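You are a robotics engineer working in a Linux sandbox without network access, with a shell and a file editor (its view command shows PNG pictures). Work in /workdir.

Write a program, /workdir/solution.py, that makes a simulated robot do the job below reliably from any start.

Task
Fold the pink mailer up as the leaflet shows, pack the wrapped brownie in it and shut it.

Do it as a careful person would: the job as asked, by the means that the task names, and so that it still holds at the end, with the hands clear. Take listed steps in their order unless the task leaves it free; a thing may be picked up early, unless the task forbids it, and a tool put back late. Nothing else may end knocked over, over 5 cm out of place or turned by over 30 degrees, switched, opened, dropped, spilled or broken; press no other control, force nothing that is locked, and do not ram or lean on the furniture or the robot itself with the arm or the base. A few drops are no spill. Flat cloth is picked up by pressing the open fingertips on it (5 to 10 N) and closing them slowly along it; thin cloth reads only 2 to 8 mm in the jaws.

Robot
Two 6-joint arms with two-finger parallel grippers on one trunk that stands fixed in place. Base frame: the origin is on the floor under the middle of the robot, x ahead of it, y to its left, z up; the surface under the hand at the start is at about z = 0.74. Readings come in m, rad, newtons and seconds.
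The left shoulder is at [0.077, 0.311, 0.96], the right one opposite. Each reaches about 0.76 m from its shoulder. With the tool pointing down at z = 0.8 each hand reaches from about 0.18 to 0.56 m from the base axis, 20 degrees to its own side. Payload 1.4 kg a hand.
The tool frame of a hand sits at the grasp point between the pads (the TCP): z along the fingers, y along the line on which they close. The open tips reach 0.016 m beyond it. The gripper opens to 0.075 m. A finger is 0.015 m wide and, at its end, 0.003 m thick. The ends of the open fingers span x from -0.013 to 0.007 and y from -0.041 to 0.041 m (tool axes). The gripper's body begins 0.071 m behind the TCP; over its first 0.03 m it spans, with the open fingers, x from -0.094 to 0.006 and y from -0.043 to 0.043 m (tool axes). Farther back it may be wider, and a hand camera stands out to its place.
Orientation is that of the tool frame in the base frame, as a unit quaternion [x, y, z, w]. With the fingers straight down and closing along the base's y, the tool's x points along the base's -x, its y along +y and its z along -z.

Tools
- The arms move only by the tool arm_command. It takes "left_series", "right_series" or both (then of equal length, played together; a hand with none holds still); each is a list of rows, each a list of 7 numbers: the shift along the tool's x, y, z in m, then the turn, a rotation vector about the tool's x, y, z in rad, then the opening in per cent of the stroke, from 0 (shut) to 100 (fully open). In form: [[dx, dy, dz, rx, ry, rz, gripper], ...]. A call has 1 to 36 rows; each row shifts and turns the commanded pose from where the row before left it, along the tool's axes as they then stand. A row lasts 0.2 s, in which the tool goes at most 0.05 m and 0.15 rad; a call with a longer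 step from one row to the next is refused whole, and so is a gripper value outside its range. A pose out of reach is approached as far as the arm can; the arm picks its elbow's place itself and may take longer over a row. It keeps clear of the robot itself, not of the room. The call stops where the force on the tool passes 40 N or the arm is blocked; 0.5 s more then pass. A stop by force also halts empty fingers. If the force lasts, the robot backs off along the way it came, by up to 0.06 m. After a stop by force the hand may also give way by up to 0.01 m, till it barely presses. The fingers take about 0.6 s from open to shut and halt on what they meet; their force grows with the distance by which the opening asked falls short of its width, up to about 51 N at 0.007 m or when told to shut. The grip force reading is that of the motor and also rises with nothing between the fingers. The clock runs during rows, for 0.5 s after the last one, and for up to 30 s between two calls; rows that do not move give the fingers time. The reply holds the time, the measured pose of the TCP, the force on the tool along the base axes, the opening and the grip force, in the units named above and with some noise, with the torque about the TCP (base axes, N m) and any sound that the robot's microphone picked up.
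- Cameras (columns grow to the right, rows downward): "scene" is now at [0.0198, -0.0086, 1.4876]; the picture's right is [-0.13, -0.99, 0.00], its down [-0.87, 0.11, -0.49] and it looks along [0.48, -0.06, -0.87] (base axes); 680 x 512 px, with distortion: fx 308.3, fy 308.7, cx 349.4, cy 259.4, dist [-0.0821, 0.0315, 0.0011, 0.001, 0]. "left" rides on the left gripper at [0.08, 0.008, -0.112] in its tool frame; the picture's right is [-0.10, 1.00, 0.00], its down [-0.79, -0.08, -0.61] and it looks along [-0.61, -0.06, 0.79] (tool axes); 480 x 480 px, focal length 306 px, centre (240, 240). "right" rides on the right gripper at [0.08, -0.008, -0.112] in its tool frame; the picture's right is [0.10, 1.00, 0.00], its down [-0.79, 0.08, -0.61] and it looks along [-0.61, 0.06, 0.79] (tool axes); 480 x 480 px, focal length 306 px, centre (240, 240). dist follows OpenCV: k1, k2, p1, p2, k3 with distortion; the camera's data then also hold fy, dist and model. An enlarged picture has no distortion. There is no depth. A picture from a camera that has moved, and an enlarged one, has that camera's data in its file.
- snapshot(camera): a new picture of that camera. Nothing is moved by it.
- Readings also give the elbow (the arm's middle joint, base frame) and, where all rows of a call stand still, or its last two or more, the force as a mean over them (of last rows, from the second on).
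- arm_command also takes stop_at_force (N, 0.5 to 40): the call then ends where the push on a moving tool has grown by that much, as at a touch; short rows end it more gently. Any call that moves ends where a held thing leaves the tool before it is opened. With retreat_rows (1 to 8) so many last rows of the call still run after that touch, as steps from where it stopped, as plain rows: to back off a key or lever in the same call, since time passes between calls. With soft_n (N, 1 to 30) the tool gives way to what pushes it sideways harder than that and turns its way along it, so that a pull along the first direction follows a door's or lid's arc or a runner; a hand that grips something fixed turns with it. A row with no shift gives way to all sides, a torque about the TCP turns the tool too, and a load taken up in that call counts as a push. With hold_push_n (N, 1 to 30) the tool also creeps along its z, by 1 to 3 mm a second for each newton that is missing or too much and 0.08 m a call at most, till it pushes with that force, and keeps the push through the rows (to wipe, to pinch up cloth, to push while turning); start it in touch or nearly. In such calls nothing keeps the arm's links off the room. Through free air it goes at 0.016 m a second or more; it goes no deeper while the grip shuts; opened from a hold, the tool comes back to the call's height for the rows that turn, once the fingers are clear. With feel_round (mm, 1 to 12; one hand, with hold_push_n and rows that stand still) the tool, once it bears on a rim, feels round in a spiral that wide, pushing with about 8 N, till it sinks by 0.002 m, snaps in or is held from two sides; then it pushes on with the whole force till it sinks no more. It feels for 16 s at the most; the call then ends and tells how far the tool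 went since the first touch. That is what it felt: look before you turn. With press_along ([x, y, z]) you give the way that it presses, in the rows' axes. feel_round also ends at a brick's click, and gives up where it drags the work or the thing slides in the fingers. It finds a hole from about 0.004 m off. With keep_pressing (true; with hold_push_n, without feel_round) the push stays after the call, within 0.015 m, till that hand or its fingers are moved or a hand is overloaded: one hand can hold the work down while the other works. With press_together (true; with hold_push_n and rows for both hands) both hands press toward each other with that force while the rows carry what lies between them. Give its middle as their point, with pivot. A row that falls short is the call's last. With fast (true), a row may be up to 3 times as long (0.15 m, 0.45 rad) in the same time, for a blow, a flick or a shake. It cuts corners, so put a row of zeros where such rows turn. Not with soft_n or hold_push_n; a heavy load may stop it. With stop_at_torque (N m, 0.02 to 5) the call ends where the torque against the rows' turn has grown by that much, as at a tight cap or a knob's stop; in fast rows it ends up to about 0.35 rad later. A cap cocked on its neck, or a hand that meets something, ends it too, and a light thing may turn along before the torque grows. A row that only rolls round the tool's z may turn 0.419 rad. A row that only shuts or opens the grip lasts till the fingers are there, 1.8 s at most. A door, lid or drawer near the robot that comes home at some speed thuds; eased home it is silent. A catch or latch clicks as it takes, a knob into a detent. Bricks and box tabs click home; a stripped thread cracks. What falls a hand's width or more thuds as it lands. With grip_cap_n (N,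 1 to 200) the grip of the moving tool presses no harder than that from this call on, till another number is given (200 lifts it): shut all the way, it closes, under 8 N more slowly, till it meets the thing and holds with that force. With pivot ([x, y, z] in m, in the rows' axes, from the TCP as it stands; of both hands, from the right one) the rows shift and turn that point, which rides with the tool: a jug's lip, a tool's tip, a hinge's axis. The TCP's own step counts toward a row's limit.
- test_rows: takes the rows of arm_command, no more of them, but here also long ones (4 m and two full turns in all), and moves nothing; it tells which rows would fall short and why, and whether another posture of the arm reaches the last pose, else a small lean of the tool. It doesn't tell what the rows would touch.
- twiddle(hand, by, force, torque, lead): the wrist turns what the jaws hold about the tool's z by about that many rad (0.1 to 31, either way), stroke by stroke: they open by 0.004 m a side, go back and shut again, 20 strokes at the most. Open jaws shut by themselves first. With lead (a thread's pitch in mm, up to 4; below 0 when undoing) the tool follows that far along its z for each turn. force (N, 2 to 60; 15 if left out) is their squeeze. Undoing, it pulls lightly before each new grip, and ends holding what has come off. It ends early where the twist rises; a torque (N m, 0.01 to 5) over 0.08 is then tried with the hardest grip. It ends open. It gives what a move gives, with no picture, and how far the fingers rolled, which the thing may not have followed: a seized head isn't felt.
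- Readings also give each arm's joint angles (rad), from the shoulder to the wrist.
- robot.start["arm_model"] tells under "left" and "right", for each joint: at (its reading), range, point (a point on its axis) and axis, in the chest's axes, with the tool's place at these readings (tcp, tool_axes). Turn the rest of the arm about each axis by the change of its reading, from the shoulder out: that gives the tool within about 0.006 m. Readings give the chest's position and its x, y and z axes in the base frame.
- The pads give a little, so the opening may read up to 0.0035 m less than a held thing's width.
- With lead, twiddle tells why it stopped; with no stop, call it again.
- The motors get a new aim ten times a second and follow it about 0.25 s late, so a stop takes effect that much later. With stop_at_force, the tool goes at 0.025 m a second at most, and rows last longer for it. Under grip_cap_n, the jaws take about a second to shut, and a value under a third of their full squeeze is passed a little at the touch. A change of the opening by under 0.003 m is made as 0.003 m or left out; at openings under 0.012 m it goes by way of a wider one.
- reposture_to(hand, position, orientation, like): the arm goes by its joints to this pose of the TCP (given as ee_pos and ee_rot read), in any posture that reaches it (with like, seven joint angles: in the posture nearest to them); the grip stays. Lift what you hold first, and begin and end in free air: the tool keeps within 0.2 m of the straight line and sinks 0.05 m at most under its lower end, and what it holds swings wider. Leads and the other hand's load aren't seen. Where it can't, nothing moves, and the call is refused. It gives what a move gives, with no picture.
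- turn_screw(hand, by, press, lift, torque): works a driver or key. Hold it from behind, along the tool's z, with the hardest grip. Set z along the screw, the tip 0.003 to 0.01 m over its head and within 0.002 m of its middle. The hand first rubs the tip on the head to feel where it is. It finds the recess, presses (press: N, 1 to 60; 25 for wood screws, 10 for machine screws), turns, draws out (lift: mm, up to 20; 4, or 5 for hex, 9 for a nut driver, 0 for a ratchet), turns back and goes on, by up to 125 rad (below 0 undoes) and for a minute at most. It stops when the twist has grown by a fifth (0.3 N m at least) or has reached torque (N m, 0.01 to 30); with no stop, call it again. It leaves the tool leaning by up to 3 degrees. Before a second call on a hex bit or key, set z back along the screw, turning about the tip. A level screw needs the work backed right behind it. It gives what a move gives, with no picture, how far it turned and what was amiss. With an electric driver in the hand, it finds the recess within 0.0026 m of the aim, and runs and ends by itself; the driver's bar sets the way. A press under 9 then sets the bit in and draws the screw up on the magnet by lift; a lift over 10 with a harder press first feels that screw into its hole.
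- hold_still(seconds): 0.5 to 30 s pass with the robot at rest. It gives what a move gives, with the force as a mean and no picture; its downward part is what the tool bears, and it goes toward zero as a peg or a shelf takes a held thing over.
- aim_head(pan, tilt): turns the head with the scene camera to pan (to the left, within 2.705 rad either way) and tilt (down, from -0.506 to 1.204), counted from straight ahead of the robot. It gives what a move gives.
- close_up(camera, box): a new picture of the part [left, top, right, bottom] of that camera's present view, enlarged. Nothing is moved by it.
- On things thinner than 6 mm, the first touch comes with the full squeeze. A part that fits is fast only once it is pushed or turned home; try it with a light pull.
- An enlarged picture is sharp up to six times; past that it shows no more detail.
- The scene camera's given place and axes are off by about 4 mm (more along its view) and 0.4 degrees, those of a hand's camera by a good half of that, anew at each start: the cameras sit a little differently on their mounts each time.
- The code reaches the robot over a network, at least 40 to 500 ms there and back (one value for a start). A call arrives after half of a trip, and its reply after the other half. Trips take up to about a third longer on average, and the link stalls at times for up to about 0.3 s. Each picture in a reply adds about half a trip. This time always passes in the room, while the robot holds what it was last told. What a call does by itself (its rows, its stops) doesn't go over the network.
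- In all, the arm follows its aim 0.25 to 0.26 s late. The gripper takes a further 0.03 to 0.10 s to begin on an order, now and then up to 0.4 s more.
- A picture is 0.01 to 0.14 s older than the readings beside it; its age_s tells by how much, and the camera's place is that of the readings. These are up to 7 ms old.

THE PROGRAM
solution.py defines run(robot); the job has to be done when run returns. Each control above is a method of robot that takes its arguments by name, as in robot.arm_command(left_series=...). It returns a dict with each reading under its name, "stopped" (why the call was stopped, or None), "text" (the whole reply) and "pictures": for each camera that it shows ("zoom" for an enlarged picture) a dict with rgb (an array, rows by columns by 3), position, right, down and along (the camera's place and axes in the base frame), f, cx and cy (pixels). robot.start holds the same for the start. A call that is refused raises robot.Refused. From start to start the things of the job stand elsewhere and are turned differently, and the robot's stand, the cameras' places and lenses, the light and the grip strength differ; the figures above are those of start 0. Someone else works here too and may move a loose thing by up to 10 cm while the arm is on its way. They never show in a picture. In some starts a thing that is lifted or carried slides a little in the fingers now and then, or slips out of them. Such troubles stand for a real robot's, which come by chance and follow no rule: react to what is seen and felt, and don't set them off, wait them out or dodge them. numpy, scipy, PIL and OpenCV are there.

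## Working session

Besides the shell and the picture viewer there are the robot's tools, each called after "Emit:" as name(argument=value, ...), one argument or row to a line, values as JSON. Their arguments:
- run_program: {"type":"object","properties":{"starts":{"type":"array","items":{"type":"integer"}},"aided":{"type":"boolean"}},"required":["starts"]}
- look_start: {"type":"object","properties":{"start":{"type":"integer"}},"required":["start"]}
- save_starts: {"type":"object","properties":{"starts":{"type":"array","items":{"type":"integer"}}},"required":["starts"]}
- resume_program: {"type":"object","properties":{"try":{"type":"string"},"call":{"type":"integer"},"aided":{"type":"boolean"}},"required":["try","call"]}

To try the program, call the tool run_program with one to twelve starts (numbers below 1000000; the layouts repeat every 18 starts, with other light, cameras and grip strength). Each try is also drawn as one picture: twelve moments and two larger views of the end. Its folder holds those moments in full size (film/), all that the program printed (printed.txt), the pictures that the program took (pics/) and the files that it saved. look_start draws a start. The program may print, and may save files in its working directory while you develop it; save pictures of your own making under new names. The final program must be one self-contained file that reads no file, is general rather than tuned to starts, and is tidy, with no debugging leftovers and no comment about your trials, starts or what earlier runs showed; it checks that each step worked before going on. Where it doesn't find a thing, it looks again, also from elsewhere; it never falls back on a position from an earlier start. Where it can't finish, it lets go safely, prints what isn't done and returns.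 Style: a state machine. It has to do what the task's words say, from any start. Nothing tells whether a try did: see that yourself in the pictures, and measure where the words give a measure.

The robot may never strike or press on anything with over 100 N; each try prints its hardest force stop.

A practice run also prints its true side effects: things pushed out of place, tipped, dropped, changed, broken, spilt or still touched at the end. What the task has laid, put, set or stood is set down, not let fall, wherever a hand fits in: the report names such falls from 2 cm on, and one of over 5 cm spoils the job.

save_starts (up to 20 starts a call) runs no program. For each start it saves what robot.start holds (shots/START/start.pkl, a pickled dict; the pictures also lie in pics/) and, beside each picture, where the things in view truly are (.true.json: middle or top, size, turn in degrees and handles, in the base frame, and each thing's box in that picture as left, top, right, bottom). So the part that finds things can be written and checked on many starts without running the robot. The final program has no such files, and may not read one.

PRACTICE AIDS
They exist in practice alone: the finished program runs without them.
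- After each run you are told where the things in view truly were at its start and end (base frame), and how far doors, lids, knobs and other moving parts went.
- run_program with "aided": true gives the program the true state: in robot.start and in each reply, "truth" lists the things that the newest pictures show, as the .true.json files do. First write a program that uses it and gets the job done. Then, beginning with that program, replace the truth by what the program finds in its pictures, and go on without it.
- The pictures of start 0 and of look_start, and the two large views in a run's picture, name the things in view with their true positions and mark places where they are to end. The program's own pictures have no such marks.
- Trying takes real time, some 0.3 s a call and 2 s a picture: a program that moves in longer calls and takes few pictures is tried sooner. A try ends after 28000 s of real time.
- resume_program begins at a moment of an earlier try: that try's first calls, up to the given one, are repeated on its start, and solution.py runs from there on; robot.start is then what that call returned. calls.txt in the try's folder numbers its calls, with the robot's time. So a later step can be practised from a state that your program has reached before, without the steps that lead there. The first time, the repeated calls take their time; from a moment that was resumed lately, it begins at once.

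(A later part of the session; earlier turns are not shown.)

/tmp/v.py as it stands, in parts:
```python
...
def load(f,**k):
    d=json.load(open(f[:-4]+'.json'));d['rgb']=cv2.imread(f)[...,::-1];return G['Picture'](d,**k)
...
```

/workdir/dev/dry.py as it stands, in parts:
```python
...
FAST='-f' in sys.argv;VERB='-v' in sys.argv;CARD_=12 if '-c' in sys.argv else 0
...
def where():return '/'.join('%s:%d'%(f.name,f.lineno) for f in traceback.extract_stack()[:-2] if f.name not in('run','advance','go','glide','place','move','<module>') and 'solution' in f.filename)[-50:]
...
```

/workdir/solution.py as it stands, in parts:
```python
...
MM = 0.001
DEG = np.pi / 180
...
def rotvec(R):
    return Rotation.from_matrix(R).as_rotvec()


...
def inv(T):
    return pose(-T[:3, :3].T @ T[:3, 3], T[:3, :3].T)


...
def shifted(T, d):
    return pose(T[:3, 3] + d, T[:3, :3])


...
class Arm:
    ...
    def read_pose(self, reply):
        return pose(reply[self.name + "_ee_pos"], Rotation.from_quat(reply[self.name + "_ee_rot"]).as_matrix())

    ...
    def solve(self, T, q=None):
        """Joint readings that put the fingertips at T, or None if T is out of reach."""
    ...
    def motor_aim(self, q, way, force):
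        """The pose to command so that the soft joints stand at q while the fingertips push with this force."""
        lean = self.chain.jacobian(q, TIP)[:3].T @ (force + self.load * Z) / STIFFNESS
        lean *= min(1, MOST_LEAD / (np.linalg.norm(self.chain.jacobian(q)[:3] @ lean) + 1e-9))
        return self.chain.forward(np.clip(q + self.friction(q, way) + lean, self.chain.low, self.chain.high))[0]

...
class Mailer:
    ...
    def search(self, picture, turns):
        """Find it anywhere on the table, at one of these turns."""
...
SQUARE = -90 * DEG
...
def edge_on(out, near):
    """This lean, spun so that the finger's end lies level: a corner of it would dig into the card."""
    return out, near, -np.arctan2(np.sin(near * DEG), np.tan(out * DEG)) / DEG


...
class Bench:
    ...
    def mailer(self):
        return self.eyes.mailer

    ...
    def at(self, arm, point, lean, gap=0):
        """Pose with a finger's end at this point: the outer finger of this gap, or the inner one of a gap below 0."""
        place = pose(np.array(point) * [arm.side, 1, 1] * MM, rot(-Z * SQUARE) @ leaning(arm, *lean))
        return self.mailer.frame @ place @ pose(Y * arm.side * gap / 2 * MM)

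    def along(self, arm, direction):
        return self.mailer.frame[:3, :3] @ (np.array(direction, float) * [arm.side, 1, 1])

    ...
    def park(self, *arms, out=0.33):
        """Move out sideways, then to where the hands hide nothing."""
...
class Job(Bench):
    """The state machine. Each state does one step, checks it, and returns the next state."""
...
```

```bash
cd /workdir && cat dev/dry.py; cat dev/chk.py | head -40; ls dev; sed -n '/^class Table/,/^class Eyes/p' src/d_mailer.py
```

```text
"""offline dry run of src on saved starts: IK, joint margins, plate, hand-hand clearance.  dry.py start... [-v] [-f]"""
import sys,glob,pickle,os,traceback
exec(open('/workdir/dev/chk.py').read().split("if __name__")[0].replace('def on(','def on_(').replace('def lean(','def lean_(').replace('*lean(','*lean_('))
G={'__name__':'sol'};exec(compile(''.join(open(f).read() for f in sorted(glob.glob('/workdir/src/[a-f]_*.py'))),'solution.py','exec'),G)
FAST='-f' in sys.argv;VERB='-v' in sys.argv;CARD_=12 if '-c' in sys.argv else 0
def body(a,q,g):
    P=apply(a.tip_at(q,0),cloud(g)[::3]*MM)*1000;_,ax,pt=a.chain.forward(q);pt=pt*1000;c=[]
    for t in np.linspace(0,1,8):c.append([*(pt[2]+(pt[3]-pt[2])*t),35])
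    for t in(0,18,34):c.append([*(pt[4]-a.side*ax[4]*t),33])
    c.append([*((pt[3]+pt[4])/2),35]);return np.r_[np.c_[P,np.zeros(len(P))],c]
def where():return '/'.join('%s:%d'%(f.name,f.lineno) for f in traceback.extract_stack()[:-2] if f.name not in('run','advance','go','glide','place','move','<module>') and 'solution' in f.filename)[-50:]
N=[0,0];J=[None]
def move(H,paths):
    N[0]+=1;tr={}
    for a,steps in paths.items():
        ma=a.motor_aim;L=[];a.motor_aim=lambda q,w,f:(L.append(q),ma(q,w,f))[1]
        try:rows=a.plan(steps)
        finally:del a.motor_aim
        tr[a]=[(q,g) for q,(_,g) in zip(L,rows)];a.q=a.planned;a.gap=a.grip if a.grip>3 and a.grip!=38 else a.gap
    n=max(map(len,tr.values()));N[1]+=n;hh=pl=tb=999;jm=(9,0);cc={}
    if FAST:return
    for k in list(range(0,n,2))+[n-1]:
        S=[tr[a][min(k,len(tr[a])-1)] if a in tr else (a.q,a.grip) for a in H.both];A,B=[body(a,*x) for a,x in zip(H.both,S)]
        hh=min(hh,cKDTree(A[:-12,:3]).query(B[:-12,:3],distance_upper_bound=40)[0].min(),*[(np.linalg.norm(P[-12:,None,:3]-Q[None,:,:3],axis=2)-P[-12:,None,3]-Q[None,:,3]).min() for P,Q in((A,B),(B,A))])
        for W in(A,B):pl=min(pl,np.hypot(np.maximum(W[:,0]-150,0),np.maximum(np.maximum(W[:,2]-900,800-W[:,2]),0))[W[:,3]==0].min());tb=min(tb,(W[:,2]-W[:,3]).min()-740)
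        if CARD_:
            m=J[0].mailer
            for a,(q,g) in zip(H.both,S):
                if a not in tr:continue
                c=cloud(g);c=c[c[:,2]<-28][::2];P=apply(inv(m.frame)@a.tip_at(q,0),c*MM)*1000
                for nm,d in dist(P,m.angles,[x for x in NAMES if x!='floor']).items():
                    i=d.argmin();key=a.name[0].upper()+':'+nm
                    if d[i]<cc.get(key,(CARD_,))[0]:cc[key]=(d[i],'%d/%d'%(k,n),c[i].round().astype(int).tolist())
        for a,(q,g) in zip(H.both,S):
            m=np.minimum(q-a.chain.low,a.chain.high-q);jm=min(jm,(m.min(),a.name[0]+str(m.argmin()+1)))
    w=('hand%.0f '%hh if hh<25 else '')+('plate%.0f '%pl if pl<15 else '')+('table%.0f '%tb if tb<-6 else '')+('J%s:%.2f'%jm[::-1] if jm[0]<.08 else '')
    w+=' '.join('%s %.0f@%s%s'%(k,*v) for k,v in cc.items())
    if w:print('  ',where(),w)
def grip(H,a,op,force=200):
    a.squeeze=50;a.grip=op;w=where();a.gap=op
    if op==38:a.gap=52
    if op==0:a.gap=44 if force==7 else 9.5 if 'lock' in w else 6.5 if 'squeeze' in w else 2.6
    if 'lock' in w:H.clicks+=1
def measure(E,expected=None,*o):
    E.mailer.angles.update(expected or {})
    if 'fold_ear' in where():E.mailer.angles['back']=float(os.environ.get('BK',73))
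    if 'scoop' in where() and 'left wing' in (expected or {}):E.mailer.angles['left wing']=float(os.environ.get('LW',22))
    return 0
class R:
    Refused=KeyError
def near(E,x,half=0):E.brownie=np.array(x);return True
G['Hands'].move=move;G['Hands'].grip=grip;G['Hands'].place=G['Hands'].glide;G['Hands'].anchor=lambda *a:None;G['Arm'].learn=lambda s:None
E=G['Eyes'];E.fit_mailer=lambda E,g,u:setattr(g,'met',-1) or g;E.measure=measure;E.find_brownie=lambda E:True;E.brownie_near=near;E.face=lambda E,p=0:None;G['log']=lambda *a:None;G['Bench'].hand_picture=lambda *a:None;G['match_brownie']=lambda p,x,*a:(1,x)
def cal(J,arms,views):
    for a in arms:a.known=len(views)
    return True
G['Bench'].calibrate=cal;G['Mailer'].fit=lambda s,*a:setattr(s,'wrong',-s['lid'])
for s in [int(a) for a in sys.argv[1:] if a[0]!='-']:
    r=R();r.start=pickle.load(open('/workdir/shots/%d/start.pkl'%s,'rb'));N[:]=0,0
    T=json.load(open('/workdir/shots/%d/pics/000_scene.true.json'%s));T={t['name']:t for t in (T if isinstance(T,list) else T['things'])}
    j=J[0]=G['Job'](r);j.park(*j.hands.both);e=j.eyes;e.view=G['Picture'](r.start['pictures']['scene']);m,b=T['pink mailer'],T['wrapped brownie']
    e.mailer.x=np.r_[m['centre'][:2],m['yaw']*DEG];e.brownie=np.r_[b['centre'][:2],b['yaw']*DEG];e.map_table()
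    if not FAST or True:e.table.clear|=cv2.dilate(e.table.plan.show(1-e.view.free),np.ones((15,15)))>0
    print('start',s,m['centre'],m['yaw'],b['centre'],b['yaw']);j.state=j.clear_brownie
    try:
        while j.state:
            if j.state.__name__==os.environ.get('AT'):e.mailer.x=e.mailer.x+np.array(eval(os.environ['OFF']))*[MM,MM,DEG]
            n=j.state.__name__;j.state=j.state()
            if VERB or n in('clear_brownie','square_up'):print('  ',n,N,e.mailer.x*[1e3,1e3,1/DEG],e.brownie*[1e3,1e3,1/DEG])
    except G['Trouble'] as t:print('  TROUBLE',t,[(f.name,f.lineno) for f in traceback.extract_tb(sys.exc_info()[2]) if 'solution' in f.filename])
exec(open('/workdir/dev/lib.py').read())
from scipy.spatial import ConvexHull,cKDTree
from scipy.ndimage import distance_transform_edt as edt
DOWN=facing(-Z,-X)
def lean(out=0,fwd=0,spin=0,side=1): return rot(X*side*out*DEG)@rot(-Y*fwd*DEG)@rot(Z*side*spin*DEG)@DOWN
st=pickle.load(open('/workdir/shots/5/start.pkl','rb'))
ARM={1:Arm('right',st),-1:Arm('left',st)}
def surf(V,h):
    V=np.array(V,float);out=[]
    for s in ConvexHull(V).simplices:
        a,b,c=V[s];n=int(max(np.linalg.norm(b-a),np.linalg.norm(c-a),np.linalg.norm(c-b))/h)+1
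        out+=[a+(b-a)*i/n+(c-a)*j/n for i in range(n+1) for j in range(n+1-i)]
    out=np.array(out);_,k=np.unique(np.round(out/h*1.3),axis=0,return_index=True);return np.r_[V,out[k]]
def bx(x,y,z): return list(itertools.product(x,y,z))
FP=[[(5.5,0,0),(-7,0,0),(5.5,2.7,0),(-7,2.7,0),(5.5,0,-15),(-19,0,-15),(5.5,5.5,-15),(-19,3,-15),(-5,5.5,-15)],
    [(5.5,0,-15),(-19,0,-15),(5.5,5.5,-15),(-19,3,-15),(-5,5.5,-15),(5.5,0,-40),(-42,0,-40),(5.5,14,-40),(-42,5,-40),(-15,14,-40)],
    [(5.5,0,-40),(-42,0,-40),(5.5,14,-40),(-42,5,-40),(-15,14,-40),(5.5,0,-72),(-95,0,-66),(-95,0,-72),(5.5,27,-72),(-95,27,-72)],bx((-95,5.5),(0,27),(-72,-87))]
cyl=[(-44+30*np.cos(a),30*np.sin(a),z) for a in np.arange(12)*np.pi/6 for z in(-100,-195)]
BP=[bx((-94,6),(-46,46),(-87,-102)),cyl,bx((-100,-70),(-20,20),(-100,-130)),bx((-15,75),(-6,6),(-135,-146)),bx((72,102),(-20,20),(-122,-158))]
FIN=np.concatenate([surf(p,h) for p,h in zip(FP,(2.5,4,7,9))]);BODY=np.concatenate([surf(p,10) for p in BP])
def cloud(gap): 
    f=FIN+[0,gap/2,0];return np.r_[f,f*[1,-1,1],BODY]
SDF={}
for n,(_,_,_,o) in PANELS.items():
    m=np.zeros((900,900),np.uint8);cv2.fillPoly(m,[np.int32((np.array(o)+450)*16)],1,shift=4);SDF[n]=edt(1-m).astype(np.float32)
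def dist(P,angles,names=NAMES):
    M=fold(angles);out={}
    for n in names:
        q=apply(inv(M[n]),P*MM)*1000;ij=np.clip(np.round(q[:,:2]+450).astype(int),0,899)
        out[n]=np.hypot(SDF[n][ij[:,1],ij[:,0]],q[:,2]-1.5)-1.5
    return out
BOX=on_table([.36,0,-np.pi/2])
def setbox(x,y=0,yaw=-90):
    global BOX;BOX=on_table([x,y,yaw*DEG])
def tipT(p,o,side,at=(0,0,0)):
    """pose in box frame; p=(u,v,w) given for right hand; at = point of hand (mm, tip frame, y mirrored)"""
    return pose(np.array([p[0]*side,p[1],p[2]])*MM,rot(Z*np.pi/2)@lean(*o,side))@pose(-np.array(at)*[1,side,1]*MM)
QL={}
def ik(side,T):
    a=ARM[side];q=a.solve(BOX@T,QL.get(side))
__pycache__
cal0.pkl
cal0.py
cal1.py
chk.py
dry.py
ed.py
film.py
fr.py
geo.py
hook.py
ident.py
ident2.py
kin.py
lg.sh
lib.py
lib0.py
marg.py
mk.sh
mont.py
opt.py
show.py
side.py
sm.py
t.py
t2.py
t3.py
tips.py
v.py
vis0.py
x.py
xl.py
class Table:
    """How far each spot of the table is from its edges and from the other things on it."""

    def __init__(self, picture, shapes):
        """shapes: those of the job's things, which do not count."""
        self.plan = Plan(picture, (0.45, 0), 0.6, 0.003)
        level = self.plan.show(picture.level)
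        detail = cv2.GaussianBlur(level, (0, 0), 0.8) - cv2.GaussianBlur(level, (0, 0), 2)      # soft shadows have none
        own = cv2.dilate(self.plan.paint(shapes), np.ones((7, 7))) > 0
        edges = cv2.morphologyEx(np.uint8(np.abs(detail) > 0.018), cv2.MORPH_CLOSE, np.ones((3, 3))) * ~own
        _, labels, stats, _ = cv2.connectedComponentsWithStats(edges)
        _, labels = cv2.connectedComponents(np.uint8((edges == 0) | (stats[labels, 4] < 150)), connectivity=4)
        self.clear = labels == np.bincount(labels[own]).argmax()
        self.view, self.pink = picture, np.uint8(picture.card > 0.4)
        for corners in shapes:
            hull = cv2.convexHull(np.int32(picture.project(corners)))
            cv2.polylines(cv2.fillConvexPoly(self.pink, hull, 0), [hull], True, 0, 9)
        self.pink = cv2.dilate(cv2.erode(self.pink, np.ones((3, 3))), np.ones((5, 5)))

    def other_pink(self, picture):
        """Mask of what else is pink in an enlarged picture from the same place."""
        rows, cols = np.indices(picture.card.shape)
        source = self.view.project(apply(picture.pose, picture.rays(np.c_[cols.ravel(), rows.ravel()])))
        return cv2.remap(self.pink, np.float32(source).reshape(*rows.shape, 2), None, cv2.INTER_NEAREST)

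    def room(self, without=()):
        """A function that tells how near points come to anything, these further shapes included."""
        clear = self.clear & (self.plan.paint(without) == 0)
        distance = cv2.distanceTransform(np.uint8(clear), cv2.DIST_L2, 5) * self.plan.scale

        def nearest(points):
            cols, rows = np.clip((points[:, :2] - self.plan.corner) / self.plan.scale + 0.5, 0, self.plan.size - 1).astype(int).T
            return distance[rows, cols].min()
        return nearest


class Eyes:
```

View /workdir/runs/105_start103/s0050.jpg

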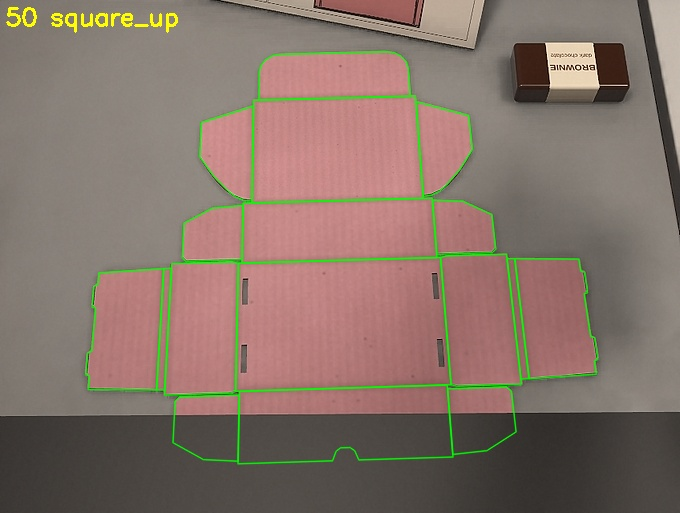

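```bash
cd /workdir && python3 - <<'E'
s=open('dev/dry.py').read()
s=s.replace("        tr[a]=[(q,g) for q,(_,g) in zip(L,rows)];","        AIM[a]=[T for T,_ in rows];tr[a]=[(q,g) for q,(_,g) in zip(L,rows)];")
s=s.replace("N[0]+=1;tr={}","N[0]+=1;tr={};AIM={}")
s=s.replace("    if FAST:return\n","    for k in range(n):ROWS.append((where(),*[AIM[a][min(k,len(AIM[a])-1)] if a in AIM else a.aim for a in H.both]))\n    for a in AIM:a.aim=AIM[a][-1]\n    if FAST:return\n")
s=s.replace("N=[0,0];","N=[0,0];ROWS=[];")
s=s.replace("            n=j.state.__name__;","            if j.state.__name__=='lift_wing' and 'FX' in os.environ:e.mailer.x=np.array(eval(os.environ['FX']))*[MM,MM,DEG];ROWS.clear()\n            if j.state.__name__==os.environ.get('END'):break\n            n=j.state.__name__;")
s+="if 'OUT' in os.environ:pickle.dump(ROWS,open(os.environ['OUT'],'wb'))\n"
open('dev/dry.py','w').write(s)
E
mkdir -p aims; rm -f aims/*
for x in 255 265 280 300; do FX="($x,5,-89)" END=raise_front OUT=aims/x$x.pkl OMP_NUM_THREADS=1 python3 dev/dry.py 13 -f | tail -2 & done; wait
cat > dev/probe.py <<'E'
import pickle,glob,re,numpy as np
from scipy.spatial.transform import Rotation
def run(robot):
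    st=robot.start;log=open('log.txt','w')
    def P(n):
        T=np.eye(4);T[:3,3]=st[n+'_ee_pos'];T[:3,:3]=Rotation.from_quat(st[n+'_ee_rot']).as_matrix();return T
    def rows(T,L):
        o=[]
        for A in L:
            d=np.linalg.inv(T)@A;o.append([*d[:3,3],*Rotation.from_matrix(d[:3,:3]).as_rotvec(),50]);T=A
        return o
    for f in sorted(glob.glob('/workdir/aims/*.pkl')):
        R=pickle.load(open(f,'rb'));R=[r for k,r in enumerate(R) if k%3==0 or k+1==len(R) or R[k+1][0]!=r[0]];print('##',f,len(R),file=log)
        for k in range(0,len(R),12):
            c=R[k:k+12]
            up=lambda T:T+np.outer([0,0,max(0,.95-T[2,3]),0],[0,0,0,1])
            try:t=robot.test_rows(left_series=rows(P('left'),[up(c[0][1])]+[r[1] for r in c]),right_series=rows(P('right'),[up(c[0][2])]+[r[2] for r in c]))['text']
            except robot.Refused as e:t='REFUSED '+str(e)
            print(k,[r[0][-34:] for r in c][::1] and {i+2:r[0][-34:] for i,r in enumerate(c) if i==0 or c[i-1][0]!=r[0]},t.replace('\n',' | ')[:900],file=log,flush=True)
E
cp dev/probe.py solution.py
```

```text
   clear_brownie [8, 87] [307. 130. -82.] [ 540. -210.  -90.]
   square_up [13, 153] [288.   0. -90.] [ 540. -210.  -90.]
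   clear_brownie [8, 87] [307. 130. -82.] [ 540. -210.  -90.]
   square_up [13, 153] [288.   0. -90.] [ 540. -210.  -90.]
   clear_brownie [8, 87] [307. 130. -82.] [ 540. -210.  -90.]
   square_up [13, 153] [288.   0. -90.] [ 540. -210.  -90.]
   clear_brownie [8, 87] [307. 130. -82.] [ 540. -210.  -90.]
   square_up [13, 153] [288.   0. -90.] [ 540. -210.  -90.]
```

Emit:
resume_program(
  try="105_start103",
  call=1,
  aided=true,
)

```text
start 103: the program ran to its end; ended at 38 s after 69 calls; force stops 0; side effects: none; picture: runs/106_start103/film.png
truly, at the start (base frame, m): pink mailer middle [0.307, 0.13, 0.741], turned -82.0 degrees; wrapped brownie middle [0.398, -0.175, 0.754], turned 126.0 degrees; pink mailer inside top [0.311, 0.13, 0.743], turned -82.0 degrees; pink mailer right inner wall middle [0.333, -0.05, 0.741], turned to 0.0 degrees (shut 90.0, open 0.0); pink mailer right wall top middle [0.328, -0.019, 0.741], turned to 0.0 degrees (shut 90.0, open 0.0); pink mailer right front ear middle [0.239, 0.009, 0.741], turned to -0.0 degrees (shut 90.0, open 0.0); pink mailer right outer wall middle [0.324, 0.013, 0.741], turned to -0.0 degrees (shut 90.0, open 0.0); pink mailer left outer wall middle [0.29, 0.246, 0.741], turned to -0.0 degrees (shut 90.0, open 0.0); pink mailer left back ear middle [0.374, 0.251, 0.741], turned to 0.0 degrees (shut 90.0, open 0.0); pink mailer right back ear middle [0.406, 0.033, 0.741], turned to 0.0 degrees (shut 90.0, open 0.0); pink mailer left wall top middle [0.285, 0.278, 0.741], turned to 0.0 degrees (shut 90.0, open 0.0); pink mailer front wall middle [0.222, 0.118, 0.741], turned to 0.0 degrees (shut 90.0, open 0.0); pink mailer back wall middle [0.392, 0.142, 0.741], turned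 to -0.0 degrees (shut 90.0, open 0.0); pink mailer left inner wall middle [0.281, 0.31, 0.741], turned to 0.0 degrees (shut 90.0, open 0.0); pink mailer left front ear middle [0.208, 0.226, 0.741], turned to -0.0 degrees (shut 90.0, open 0.0); pink mailer left lid wing middle [0.461, 0.251, 0.741], turned to 0.0 degrees (shut 90.0, open 0.0)
truly, at the end (base frame, m): pink mailer middle [0.307, 0.13, 0.741], turned -82.0 degrees; wrapped brownie middle [0.398, -0.175, 0.754], turned 126.0 degrees; pink mailer inside top [0.311, 0.13, 0.743], turned -82.0 degrees; pink mailer left inner wall middle [0.281, 0.31, 0.741], turned to 0.0 degrees (shut 90.0, open 0.0); pink mailer left wall top middle [0.285, 0.278, 0.741], turned to 0.0 degrees (shut 90.0, open 0.0); pink mailer left outer wall middle [0.29, 0.246, 0.741], turned to -0.0 degrees (shut 90.0, open 0.0); pink mailer left front ear middle [0.208, 0.226, 0.741], turned to -0.0 degrees (shut 90.0, open 0.0); pink mailer left back ear middle [0.374, 0.251, 0.741], turned to 0.0 degrees (shut 90.0, open 0.0); pink mailer left lid wing middle [0.461, 0.251, 0.741], turned to 0.0 degrees (shut 90.0, open 0.0); pink mailer front wall middle [0.222, 0.118, 0.741], turned to 0.0 degrees (shut 90.0, open 0.0); pink mailer back wall middle [0.392, 0.142, 0.741], turned to -0.0 degrees (shut 90.0, open 0.0); pink mailer lid middle [0.475, 0.154, 0.741], turned to -0.0 degrees (shut 90.0, open 0.0); pink mailer right inner wall middle [0.333, -0.05, 0.741], turned to 0.0 degrees (shut 90.0, open 0.0); pink mailer right wall top middle [0.328, -0.019, 0.741], turned to 0.0 degrees (shut 90.0, open 0.0); pink mailer right outer wall middle [0.324, 0.013, 0.741], turned to -0.0 degrees (shut 90.0, open 0.0); pink mailer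 right front ear middle [0.239, 0.009, 0.741], turned to -0.0 degrees (shut 90.0, open 0.0)
truly, parts that move: pink mailer right inner wall turns from 90 (shut) to 0 (open) degrees: 0 at the start, 0 to 0 on the way, 0 at the end; pink mailer right wall top turns from 90 (shut) to 0 (open) degrees: 0 at the start, 0 to 0 on the way, 0 at the end; pink mailer right front ear turns from 90 (shut) to 0 (open) degrees: -0 at the start, -0 to -0 on the way, -0 at the end; pink mailer right outer wall turns from 90 (shut) to 0 (open) degrees: -0 at the start, -0 to -0 on the way, -0 at the end; pink mailer left outer wall turns from 90 (shut) to 0 (open) degrees: -0 at the start, -0 to -0 on the way, -0 at the end; pink mailer left back ear turns from 90 (shut) to 0 (open) degrees: 0 at the start, 0 to 0 on the way, 0 at the end; pink mailer right back ear turns from 90 (shut) to 0 (open) degrees: 0 at the start, 0 to 0 on the way, 0 at the end; pink mailer left wall top turns from 90 (shut) to 0 (open) degrees: 0 at the start, 0 to 0 on the way, 0 at the end
```

```bash
cd /workdir && cut -c1-520 runs/106_start103/log.txt | head -20
```

```text
## /workdir/aims/x255.pkl 202
0 {2: 'lift_wing:1446/hold_down:1042', 7: 'lift_wing:1446/hold_down:1043', 10: 'lift_wing:1446/hold_down:1044', 12: 'lift_wing:1447/scoop:1160'} every row is in reach
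12 {2: 'lift_wing:1447/scoop:1160', 4: 'lift_wing:1447/scoop:1161', 7: 'lift_wing:1447/scoop:1163', 11: 'lift_wing:1447/scoop:1166'} every row is in reach
24 {2: 'lift_wing:1447/scoop:1168', 6: 'lift_wing:1448/leave:988', 8: 'lift_lid:1461/hold_down:1042', 12: 'lift_lid:1461/hold_down:1043'} right hand would fall short: row 11, 12, 13 (row 11: the arm would meet the robot's body; short by 0.003 m and 0.035 rad; no clear posture reaches the last pose from here; it does with the tool turned by [-0.017, 0.209, 0.157] rad about the base axes)
36 {2: 'lift_lid:1461/hold_down:1043', 3: 'lift_lid:1461/hold_down:1044', 5: 'lift_lid:1462', 8: 'lift_lid:1463', 10: 'lift_lid:1464'} right hand would fall short: row 2, 3, 4, 5, 6, 7, 8, 9, 10, 11, 12, 13 (row 2: the arm would meet the robot's body; short by 0.07 m and 0.0 rad; no clear posture reaches the last pose from here)
48 {2: 'lift_lid:1464', 5: 'lift_lid:1466'} right hand would fall short: row 2, 3, 4, 5, 6, 7, 8, 9, 10, 11, 12, 13 (row 2: the arm would meet the robot's body; short by 0.163 m and 0.0 rad; no clear posture reaches the last pose from here)
60 {2: 'lift_lid:1466', 6: 'lift_lid:1468/leave:988', 9: 'lift_lid:1469/leave:988', 11: 'raise_back:1487/hold_down:1042'} right hand would fall short: row 2, 3, 4, 5, 6, 7, 8, 9, 10, 11, 12, 13 (row 2: the arm would meet the robot's body; short by 0.163 m and 0.0 rad; another posture of the arm reaches the last pose)
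72 {2: 'raise_back:1487/hold_down:1042', 4: 'raise_back:1487/hold_down:1043', 6: 'raise_back:1487/hold_down:1044', 8: 'raise_back:1490', 10: 'raise_back:1491'} right hand would fall short: row 2, 3, 4, 5, 6, 7, 8, 9, 10, 11, 12, 13 (row 2: the arm would meet the robot's body; short by 0.013 m and 0.0 rad; no clear posture reaches the last pose from here; it does with the tool turned by [-0.192, 0.14, 0.087] rad about the base axes)
84 {2: 'raise_back:1491', 3: 'raise_back:1492'} right hand would fall short: row 2, 3, 4, 5, 6, 7, 8, 9, 10, 11, 12, 13 (row 2: the arm would meet the robot's body; short by 0.065 m and 0.0 rad; no clear posture reaches the last pose from here; it does with the tool turned by [-0.192, 0.14, 0.087] rad about the base axes)
96 {2: 'raise_back:1493', 12: 'raise_back:1494'} right hand would fall short: row 2, 3, 4, 5, 6, 7, 8, 9, 10, 11, 12, 13 (row 2: the arm would meet the robot's body; short by 0.066 m and 0.0 rad; no clear posture reaches the last pose from here; it does with the tool turned by [-0.192, 0.14, 0.087] rad about the base axes)
108 {2: 'raise_back:1494', 8: 'raise_back:1495/leave:988', 11: 'raise_back:1496/leave:988', 13: 'raise_back:1497'} right hand would fall short: row 2, 3, 4, 5, 6, 7, 8, 9, 10, 11, 12 (row 2: the arm would meet the robot's body; short by 0.066 m and 0.0 rad; another posture of the arm reaches the last pose)
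120 {2: 'raise_back:1497', 3: '_front:1506/drag_to:1096/drag:1118', 5: '_front:1506/drag_to:1096/drag:1119', 8: '_front:1506/drag_to:1096/drag:1120', 11: '_front:1506/drag_to:1096/drag:1128'} every row is in reach
132 {2: '_front:1506/drag_to:1096/drag:1128', 10: 'bend_front:1507'} every row is in reach
144 {2: 'bend_front:1507', 6: 'bend_front:1508/hold_down:1042', 8: 'bend_front:1508/hold_down:1043', 10: 'bend_front:1508/hold_down:1044', 12: 'bend_front:1518/scoop:1160'} every row is in reach
156 {2: 'bend_front:1518/scoop:1160', 3: 'bend_front:1518/scoop:1161', 6: 'bend_front:1518/scoop:1163', 10: 'bend_front:1518/scoop:1166'} every row is in reach
168 {2: 'bend_front:1518/scoop:1168', 7: 'bend_front:1519', 11: 'bend_front:1520'} every row is in reach
180 {2: 'bend_front:1521', 6: 'bend_front:1522', 8: 'bend_front:1523', 12: 'bend_front:1524'} every row is in reach
192 {2: 'bend_front:1524', 4: 'bend_front:1526', 8: 'bend_front:1527/leave:988'} every row is in reach
## /workdir/aims/x265.pkl 203
0 {2: 'lift_wing:1446/hold_down:1042', 7: 'lift_wing:1446/hold_down:1043', 10: 'lift_wing:1446/hold_down:1044', 12: 'lift_wing:1447/scoop:1160'} every row is in reach
```

```bash
cd /workdir && grep -v "every row is in reach" runs/106_start103/log.txt | sed -e 's/; no clear.*//; s/; another.*//; s/the arm would meet the robot.s body/BODY/; s/hand would fall short//' | cut -c1-300 | tail -n +10
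```

```text
## /workdir/aims/x265.pkl 203
36 {2: 'lift_lid:1461/hold_down:1043', 3: 'lift_lid:1461/hold_down:1044', 5: 'lift_lid:1462', 8: 'lift_lid:1463', 10: 'lift_lid:1464'} right : row 2, 3, 4, 5, 6, 7, 8, 9, 10, 11, 12, 13 (row 2: BODY; short by 0.026 m and 0.0 rad
48 {2: 'lift_lid:1464', 5: 'lift_lid:1466'} right : row 2, 3, 4, 5, 6, 7, 8, 9, 10, 11, 12, 13 (row 2: BODY; short by 0.163 m and 0.0 rad
60 {2: 'lift_lid:1466', 6: 'lift_lid:1468/leave:988', 10: 'lift_lid:1469/leave:988', 13: 'raise_back:1487/hold_down:1042'} right : row 2, 3, 4, 5, 6, 7, 8, 9, 10, 11, 12, 13 (row 2: BODY; short by 0.163 m and 0.0 rad
84 {2: 'raise_back:1491', 5: 'raise_back:1492'} right : row 2, 3, 4, 5, 6, 7, 8, 9, 10, 11, 12, 13 (row 2: BODY; short by 0.052 m and 0.0 rad
96 {2: 'raise_back:1492', 4: 'raise_back:1493'} right : row 2, 3, 4, 5, 6, 7, 8, 9, 10, 11, 12, 13 (row 2: BODY; short by 0.052 m and 0.0 rad
108 {2: 'raise_back:1494', 10: 'raise_back:1495/leave:988'} right : row 2, 3, 4, 5, 6, 7, 8, 9, 10, 11, 12, 13 (row 2: BODY; short by 0.052 m and 0.0 rad
## /workdir/aims/x280.pkl 209
36 {2: 'lift_wing:1448/leave:988', 3: 'lift_lid:1461/hold_down:1042', 7: 'lift_lid:1461/hold_down:1043', 10: 'lift_lid:1461/hold_down:1044', 13: 'lift_lid:1462'} right : row 11, 12, 13 (row 11: BODY; short by 0.015 m and 0.052 rad
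48 {2: 'lift_lid:1462', 5: 'lift_lid:1463', 8: 'lift_lid:1464'} right : row 2, 3, 4, 5, 6, 7, 8, 9, 10, 11, 12, 13 (row 2: BODY; short by 0.164 m and 0.0 rad
60 {2: 'lift_lid:1464', 3: 'lift_lid:1466'} right : row 2, 3, 4, 5, 6, 7, 8, 9, 10, 11, 12, 13 (row 2: BODY; short by 0.164 m and 0.0 rad
72 {2: 'lift_lid:1466', 4: 'lift_lid:1468/leave:988', 7: 'lift_lid:1469/leave:988', 9: 'raise_back:1487/hold_down:1042'} right : row 2, 3, 4, 5, 6, 7, 8, 9, 10, 11, 12, 13 (row 2: BODY; short by 0.164 m and 0.0 rad
## /workdir/aims/x300.pkl 200
36 {2: 'lift_lid:1461/hold_down:1042', 6: 'lift_lid:1461/hold_down:1043', 8: 'lift_lid:1461/hold_down:1044', 10: 'lift_lid:1462'} right : row 9, 10, 11, 12, 13 (row 9: BODY; short by 0.037 m and 0.122 rad
48 {2: 'lift_lid:1463', 5: 'lift_lid:1464', 12: 'lift_lid:1466'} right : row 2, 3, 4, 5, 6, 7, 8, 9, 10, 11, 12, 13 (row 2: BODY; short by 0.167 m and 0.0 rad
60 {2: 'lift_lid:1466', 13: 'lift_lid:1468/leave:988'} right : row 2, 3, 4, 5, 6, 7, 8, 9, 10, 11, 12, 13 (row 2: BODY; short by 0.167 m and 0.0 rad
72 {2: 'lift_lid:1468/leave:988', 5: 'lift_lid:1469/leave:988', 7: 'raise_back:1487/hold_down:1042', 11: 'raise_back:1487/hold_down:1043'} right : row 2, 3, 4, 5 (row 2: BODY; short by 0.167 m and 0.0 rad
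```

```bash
cd /workdir && grep -A1 "out of reach" runs/09[4-9]_*/log.txt runs/10[0-3]_*/log.txt | cut -c1-260 | head -40; grep -h "== lift_lid" -A4 runs/09[7-9]_*/log.txt runs/100_*/log.txt | grep SEE | cut -c1-90
```

```text
runs/094_start13/log.txt:   >> 104 ["right hand out of reach, approached as far as the arm can: row 8 (row 8: the arm would meet the robot's body; short by 0.024 m and 0.087 rad)"]
runs/094_start13/log.txt-104 lift_lid:1404/hold_down:995 R(53,-26,-1) m(8,-6,-4) g0 F22.0/24 
--
runs/094_start13/log.txt:   >> 323 ["left hand out of reach, approached as far as the arm can: row 1 (row 1: the arm can't take that pose from this posture; short by 0.0 m and 0.07 rad)", 'stops so far: 1, the hardest at 46 N']
runs/094_start13/log.txt-323 fold_left_side:1583/lock_side:1212 L(-86,0,22) m(3,4,5) g20 
--
runs/098_start27/log.txt:   >> 355 ["left hand out of reach, approached as far as the arm can: row 1 (row 1: the arm can't take that pose from this posture; short by 0.0 m and 0.07 rad)"]
runs/098_start27/log.txt-355 shut_lid:1694/release_wing:1335 L(-46,50,114) m(1,3,1) g12 LW=163
--
runs/099_start24/log.txt:   >> 281 ["left hand out of reach, approached as far as the arm can: row 1 (row 1: the arm can't take that pose from this posture; short by 0.0 m and 0.07 rad)"]
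runs/099_start24/log.txt-281 fold_left_side:1613/lock_side:1242 L(-85,1,20) m(4,5,4) g20 
--
runs/099_start33/log.txt:   >> 356 ["left hand out of reach, approached as far as the arm can: row 1 (row 1: the arm can't take that pose from this posture; short by 0.0 m and 0.052 rad)"]
runs/099_start33/log.txt-356 shut_lid:1695/release_wing:1336 L(-49,52,114) m(1,5,-1) g12 box(392,-9,741,-90,0) brownie(406,-12,757,-94,0) LW=161
107 SEE 433/hold_down:1025/measure:830 [329.7   0.1 -90.1] err[ 5.7  2.1 -0.1] met0.96 wr0
105 SEE 433/hold_down:1025/measure:830 [339.4  12.8 -85.2] err[ 2.4  1.8 -0.2] met0.98 wr0
115 SEE 433/hold_down:1025/measure:830 [330.   -0.5 -86.3] err[ 3.   3.5 -0.3] met0.96 wr0
121 SEE 433/hold_down:1025/measure:830 [325.9   5.5 -87.8] err[-9.1 11.5  0.2] met0.90 wr0
118 SEE 434/hold_down:1026/measure:831 [339.6   7.9 -94. ] err[-3.4 -4.1 -0. ] met0.96 wr0
107 SEE 434/hold_down:1026/measure:831 [335.8  -1.7 -86.3] err[ 3.8 -1.7 -0.3] met0.97 wr0
112 SEE 434/hold_down:1026/measure:831 [331.2  -0.2 -89.2] err[-1.8 -2.2  0.8] met0.95 wr0
108 SEE 434/hold_down:1026/measure:831 [332.4   2.1 -88.5] err[ 5.4  9.1 -0.5] met0.89 wr0
107 SEE 434/hold_down:1026/measure:831 [334.1   1.8 -88.2] err[-3.9  2.8 -0.2] met0.93 wr0
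112 SEE 458/hold_down:1042/measure:846 [292.2   0.2 -86.9] err[ 5.2 -0.8  0.1] met0.97 wr0
107 SEE 458/hold_down:1042/measure:846 [321.6   0.7 -91.5] err[ 1.6 -4.3  0.5] met0.93 wr0
104 SEE 458/hold_down:1042/measure:846 [334.5   1.8 -88.5] err[ 0.5 -8.2 -0.5] met0.96 wr0
109 SEE 458/hold_down:1042/measure:846 [330.6   3.6 -90. ] err[-6.4 -2.4 -0. ] met0.94 wr0
108 SEE 458/hold_down:1042/measure:846 [332.7   1.6 -89. ] err[-6.3  4.6 -0. ] met0.95 wr0
122 SEE 458/hold_down:1042/measure:846 [330.8   0.3 -85.9] err[2.8 2.3 0.1] met0.96 wr0.01
```

```bash
cd /workdir && cat > dev/probe2.py <<'E'
def margin(robot, arm, aim):
    st=robot.start;T=arm.read_pose(st);L=[shifted(aim,[.09,0,max(0,.95-aim[2,3])])]+[shifted(aim,X*d) for d in np.arange(.09,-.081,-.005)];o=[]
    for A in L:
        d=inv(T)@A;o.append([*d[:3,3],*rotvec(d[:3,:3]),50]);T=A
    t=robot.test_rows(**{arm.name+'_series':o})['text']
    m=re.search(r'\(row (\d+): ([^;]*)',t)
    return ('%d%s'%(-(90-5*(int(m[1])-3)),'' if 'body' in m[2] else '!'+m[2][:14]) if m else '>80')
def run(robot):
    J=Job(robot);log=open('log.txt','w');R,L=J.right,J.left
    J.park(L,R);robot.start=J.hands.reply
    def M(arm,pt,lean,push):
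        o=[]
        for x in (.25,.27,.30,.33):
            J.mailer.x=np.array([x,0,SQUARE]);q=arm.solve(J.at(arm,pt,lean))
            o.append('%s/%s'%(margin(robot,arm,arm.motor_aim(q,np.zeros(6),np.zeros(3))),margin(robot,arm,arm.motor_aim(q,np.zeros(6),J.along(arm,push)))) if q is not None else 'IK')
        print(arm.name,pt,np.round(lean),push,o,file=log,flush=True)
    for v in(-20,20):
        for near in(25,10,0,-10):M(R,(45,v,3),(35,near,90),(0,0,-22))
    for lean in((25,0,90),(35,0,60),(35,0,120)):M(R,(45,20,3),lean,(0,0,-22))
    for near in(0,-8,-16,-24):M(R,(128,-15,3),edge_on(48,near),(0,0,-19))
E
(cat src/[a-f]_*.py dev/probe2.py) > solution.py
```

```text
(no output)
```

Emit:
resume_program(
  try="105_start103",
  call=1,
  aided=true,
)

```text
start 103: the program crashed; ended at 3 s after 0 calls; force stops 0; side effects: none; picture: runs/107_start103/film.png
truly, at the start (base frame, m): pink mailer middle [0.307, 0.13, 0.741], turned -82.0 degrees; wrapped brownie middle [0.398, -0.175, 0.754], turned 126.0 degrees; pink mailer inside top [0.311, 0.13, 0.743], turned -82.0 degrees; pink mailer right inner wall middle [0.333, -0.05, 0.741], turned to 0.0 degrees (shut 90.0, open 0.0); pink mailer right wall top middle [0.328, -0.019, 0.741], turned to 0.0 degrees (shut 90.0, open 0.0); pink mailer right front ear middle [0.239, 0.009, 0.741], turned to -0.0 degrees (shut 90.0, open 0.0); pink mailer right outer wall middle [0.324, 0.013, 0.741], turned to -0.0 degrees (shut 90.0, open 0.0); pink mailer left outer wall middle [0.29, 0.246, 0.741], turned to -0.0 degrees (shut 90.0, open 0.0); pink mailer left back ear middle [0.374, 0.251, 0.741], turned to 0.0 degrees (shut 90.0, open 0.0); pink mailer right back ear middle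 [0.406, 0.033, 0.741], turned to 0.0 degrees (shut 90.0, open 0.0); pink mailer left wall top middle [0.285, 0.278, 0.741], turned to 0.0 degrees (shut 90.0, open 0.0); pink mailer front wall middle [0.222, 0.118, 0.741], turned to 0.0 degrees (shut 90.0, open 0.0); pink mailer back wall middle [0.392, 0.142, 0.741], turned to -0.0 degrees (shut 90.0, open 0.0); pink mailer left inner wall middle [0.281, 0.31, 0.741], turned to 0.0 degrees (shut 90.0, open 0.0); pink mailer left front ear middle [0.208, 0.226, 0.741], turned to -0.0 degrees (shut 90.0, open 0.0); pink mailer left lid wing middle [0.461, 0.251, 0.741], turned to 0.0 degrees (shut 90.0, open 0.0)
truly, at the end (base frame, m): pink mailer middle [0.307, 0.13, 0.741], turned -82.0 degrees; wrapped brownie middle [0.398, -0.175, 0.754], turned 126.0 degrees; pink mailer inside top [0.311, 0.13, 0.743], turned -82.0 degrees; pink mailer left inner wall middle [0.281, 0.31, 0.741], turned to 0.0 degrees (shut 90.0, open 0.0); pink mailer left wall top middle [0.285, 0.278, 0.741], turned to 0.0 degrees (shut 90.0, open 0.0); pink mailer left outer wall middle [0.29, 0.246, 0.741], turned to -0.0 degrees (shut 90.0, open 0.0); pink mailer left front ear middle [0.208, 0.226, 0.741], turned to -0.0 degrees (shut 90.0, open 0.0); pink mailer left back ear middle [0.374, 0.251, 0.741], turned to 0.0 degrees (shut 90.0, open 0.0); pink mailer left lid wing middle [0.461, 0.251, 0.741], turned to 0.0 degrees (shut 90.0, open 0.0); pink mailer front wall middle [0.222, 0.118, 0.741], turned to 0.0 degrees (shut 90.0, open 0.0); pink mailer back wall middle [0.392, 0.142, 0.741], turned to -0.0 degrees (shut 90.0, open 0.0); pink mailer lid middle [0.475, 0.154, 0.741], turned to -0.0 degrees (shut 90.0, open 0.0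); pink mailer right inner wall middle [0.333, -0.05, 0.741], turned to 0.0 degrees (shut 90.0, open 0.0); pink mailer right wall top middle [0.328, -0.019, 0.741], turned to 0.0 degrees (shut 90.0, open 0.0); pink mailer right outer wall middle [0.324, 0.013, 0.741], turned to -0.0 degrees (shut 90.0, open 0.0); pink mailer right front ear middle [0.239, 0.009, 0.741], turned to -0.0 degrees (shut 90.0, open 0.0)
truly, parts that move: pink mailer right inner wall turns from 90 (shut) to 0 (open) degrees: 0 at the start, 0 to 0 on the way, 0 at the end; pink mailer right wall top turns from 90 (shut) to 0 (open) degrees: 0 at the start, 0 to 0 on the way, 0 at the end; pink mailer right front ear turns from 90 (shut) to 0 (open) degrees: -0 at the start, -0 to -0 on the way, -0 at the end; pink mailer right outer wall turns from 90 (shut) to 0 (open) degrees: -0 at the start, -0 to -0 on the way, -0 at the end; pink mailer left outer wall turns from 90 (shut) to 0 (open) degrees: -0 at the start, -0 to -0 on the way, -0 at the end; pink mailer left back ear turns from 90 (shut) to 0 (open) degrees: 0 at the start, 0 to 0 on the way, 0 at the end; pink mailer right back ear turns from 90 (shut) to 0 (open) degrees: 0 at the start, 0 to 0 on the way, 0 at the end; pink mailer left wall top turns from 90 (shut) to 0 (open) degrees: 0 at the start, 0 to 0 on the way, 0 at the end
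Traceback (most recent call last):
  File "solution.py", line 1849, in run
    J=Job(robot);log=open('log.txt','w');R,L=J.right,J.left
  File "solution.py", line 1372, in __init__
    super().__init__(robot)
    ~~~~~~~~~~~~~~~~^^^^^^^
  File "solution.py", line 947, in __init__
    self.robot, self.hands, self.eyes = robot, Hands(robot), Eyes(robot)
                                               ~~~~~^^^^^^^
  File "solution.py", line 313, in __init__
    self.left, self.right = Arm("left", robot.start), Arm("right", robot.start)
                            ~~~^^^^^^^^^^^^^^^^^^^^^
  File "solution.py", line 153, in __init__
    self.mount = inv(self.aim) @ Picture(start["pictures"][name]).pose
                                         ~~~~~~~~~~~~~~~~~^^^^^^
KeyError: 'left'
```

```bash
cd /workdir && python3 - <<'E'
s=open('dev/probe2.py').read()
s=s.replace("    J=Job(robot);log","    import pickle\n    now=robot.start;robot.start=pickle.load(open('/workdir/shots/13/start.pkl','rb'))\n    J=Job(robot);log")
s=s.replace("    J.park(L,R);robot.start=J.hands.reply\n","    robot.start=now\n")
open('dev/probe2.py','w').write(s)
E
(cat src/[a-f]_*.py dev/probe2.py) > solution.py
```

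```text
(no output)
```

Emit:
resume_program(
  try="105_start103",
  call=1,
)

```text
start 103: the program ran to its end; ended at 67 s after 120 calls; force stops 0; side effects: none; picture: runs/108_start103/film.png
truly, at the start (base frame, m): pink mailer middle [0.307, 0.13, 0.741], turned -82.0 degrees; wrapped brownie middle [0.398, -0.175, 0.754], turned 126.0 degrees; pink mailer inside top [0.311, 0.13, 0.743], turned -82.0 degrees; pink mailer right inner wall middle [0.333, -0.05, 0.741], turned to 0.0 degrees (shut 90.0, open 0.0); pink mailer right wall top middle [0.328, -0.019, 0.741], turned to 0.0 degrees (shut 90.0, open 0.0); pink mailer right front ear middle [0.239, 0.009, 0.741], turned to -0.0 degrees (shut 90.0, open 0.0); pink mailer right outer wall middle [0.324, 0.013, 0.741], turned to -0.0 degrees (shut 90.0, open 0.0); pink mailer left outer wall middle [0.29, 0.246, 0.741], turned to -0.0 degrees (shut 90.0, open 0.0); pink mailer left back ear middle [0.374, 0.251, 0.741], turned to 0.0 degrees (shut 90.0, open 0.0); pink mailer right back ear middle [0.406, 0.033, 0.741], turned to 0.0 degrees (shut 90.0, open 0.0); pink mailer left wall top middle [0.285, 0.278, 0.741], turned to 0.0 degrees (shut 90.0, open 0.0); pink mailer front wall middle [0.222, 0.118, 0.741], turned to 0.0 degrees (shut 90.0, open 0.0); pink mailer back wall middle [0.392, 0.142, 0.741], turned to -0.0 degrees (shut 90.0, open 0.0); pink mailer left inner wall middle [0.281, 0.31, 0.741], turned to 0.0 degrees (shut 90.0, open 0.0); pink mailer left front ear middle [0.208, 0.226, 0.741], turned to -0.0 degrees (shut 90.0, open 0.0); pink mailer left lid wing middle [0.461, 0.251, 0.741], turned to 0.0 degrees (shut 90.0, open 0.0)
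truly, at the end (base frame, m): pink mailer middle [0.307, 0.13, 0.741], turned -82.0 degrees; wrapped brownie middle [0.398, -0.175, 0.754], turned 126.0 degrees; pink mailer inside top [0.311, 0.13, 0.743], turned -82.0 degrees; pink mailer left inner wall middle [0.281, 0.31, 0.741], turned to 0.0 degrees (shut 90.0, open 0.0); pink mailer left wall top middle [0.285, 0.278, 0.741], turned to 0.0 degrees (shut 90.0, open 0.0); pink mailer left outer wall middle [0.29, 0.246, 0.741], turned to -0.0 degrees (shut 90.0, open 0.0); pink mailer left front ear middle [0.208, 0.226, 0.741], turned to -0.0 degrees (shut 90.0, open 0.0); pink mailer left back ear middle [0.374, 0.251, 0.741], turned to 0.0 degrees (shut 90.0, open 0.0); pink mailer left lid wing middle [0.461, 0.251, 0.741], turned to 0.0 degrees (shut 90.0, open 0.0); pink mailer front wall middle [0.222, 0.118, 0.741], turned to 0.0 degrees (shut 90.0, open 0.0); pink mailer back wall middle [0.392, 0.142, 0.741], turned to -0.0 degrees (shut 90.0, open 0.0); pink mailer lid middle [0.475, 0.154, 0.741], turned to -0.0 degrees (shut 90.0, open 0.0); pink mailer right inner wall middle [0.333, -0.05, 0.741], turned to 0.0 degrees (shut 90.0, open 0.0); pink mailer right wall top middle [0.328, -0.019, 0.741], turned to 0.0 degrees (shut 90.0, open 0.0); pink mailer right outer wall middle [0.324, 0.013, 0.741], turned to -0.0 degrees (shut 90.0, open 0.0); pink mailer right front ear middle [0.239, 0.009, 0.741], turned to -0.0 degrees (shut 90.0, open 0.0)
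truly, parts that move: pink mailer right inner wall turns from 90 (shut) to 0 (open) degrees: 0 at the start, 0 to 0 on the way, 0 at the end; pink mailer right wall top turns from 90 (shut) to 0 (open) degrees: 0 at the start, 0 to 0 on the way, 0 at the end; pink mailer right front ear turns from 90 (shut) to 0 (open) degrees: -0 at the start, -0 to -0 on the way, -0 at the end; pink mailer right outer wall turns from 90 (shut) to 0 (open) degrees: -0 at the start, -0 to -0 on the way, -0 at the end; pink mailer left outer wall turns from 90 (shut) to 0 (open) degrees: -0 at the start, -0 to -0 on the way, -0 at the end; pink mailer left back ear turns from 90 (shut) to 0 (open) degrees: 0 at the start, 0 to 0 on the way, 0 at the end; pink mailer right back ear turns from 90 (shut) to 0 (open) degrees: 0 at the start, 0 to 0 on the way, 0 at the end; pink mailer left wall top turns from 90 (shut) to 0 (open) degrees: 0 at the start, 0 to 0 on the way, 0 at the end
```

```bash
cd /workdir && cat runs/108_start103/log.txt
```

```text
right (45, -20, 3) [35 25 90] (0, 0, -22) ['-25/-45', '-5/-30', '25/-5', '55/20']
right (45, -20, 3) [35 10 90] (0, 0, -22) ['-10/-45', '10/-30', '40/-5', '70/25']
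right (45, -20, 3) [35  0 90] (0, 0, -22) ['5/-25', '25/-10', '55/20', '>80/50']
right (45, -20, 3) [ 35 -10  90] (0, 0, -22) ['20/0', '40/20', '70/45', '>80/75']
right (45, 20, 3) [35 25 90] (0, 0, -22) ['15/-15', '35/0', '65/30', '>80/55']
right (45, 20, 3) [35 10 90] (0, 0, -22) ['30/-15', '50/5', '>80/35', '>80/60']
right (45, 20, 3) [35  0 90] (0, 0, -22) ['45/10', '65/30', '>80/60', '>80/>80']
right (45, 20, 3) [ 35 -10  90] (0, 0, -22) ['60/35', '>80/55', '>80/>80', '>80/>80']
right (45, 20, 3) [25  0 90] (0, 0, -22) ['45/15', '65/35', '>80/65', '>80/>80']
right (45, 20, 3) [35  0 60] (0, 0, -22) ['55/25', '75/50', '>80/>80', '>80/>80']
right (45, 20, 3) [ 35   0 120] (0, 0, -22) ['10/-35', '30/-15', '60/10', '>80/40']
right (128, -15, 3) [48.  0. -0.] (0, 0, -19) ['-20/-25', '0/-5', '30/20', '60/50']
right (128, -15, 3) [48. -8.  7.] (0, 0, -19) ['0/5', '20/25', '50/55', '>80/>80']
right (128, -15, 3) [ 48. -16.  14.] (0, 0, -19) ['25/40', '45/60', '75/>80', '-100!joint 4 at its/-100!joint 4 at its']
right (128, -15, 3) [ 48. -24.  20.] (0, 0, -19) ['-100!joint 4 at its/>80', '-100!joint 4 at its/-100!joint 4 at its', '-100!joint 4 at its/-100!joint 4 at its', '-100!joint 4 at its/-100!joint 4 at its']
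```

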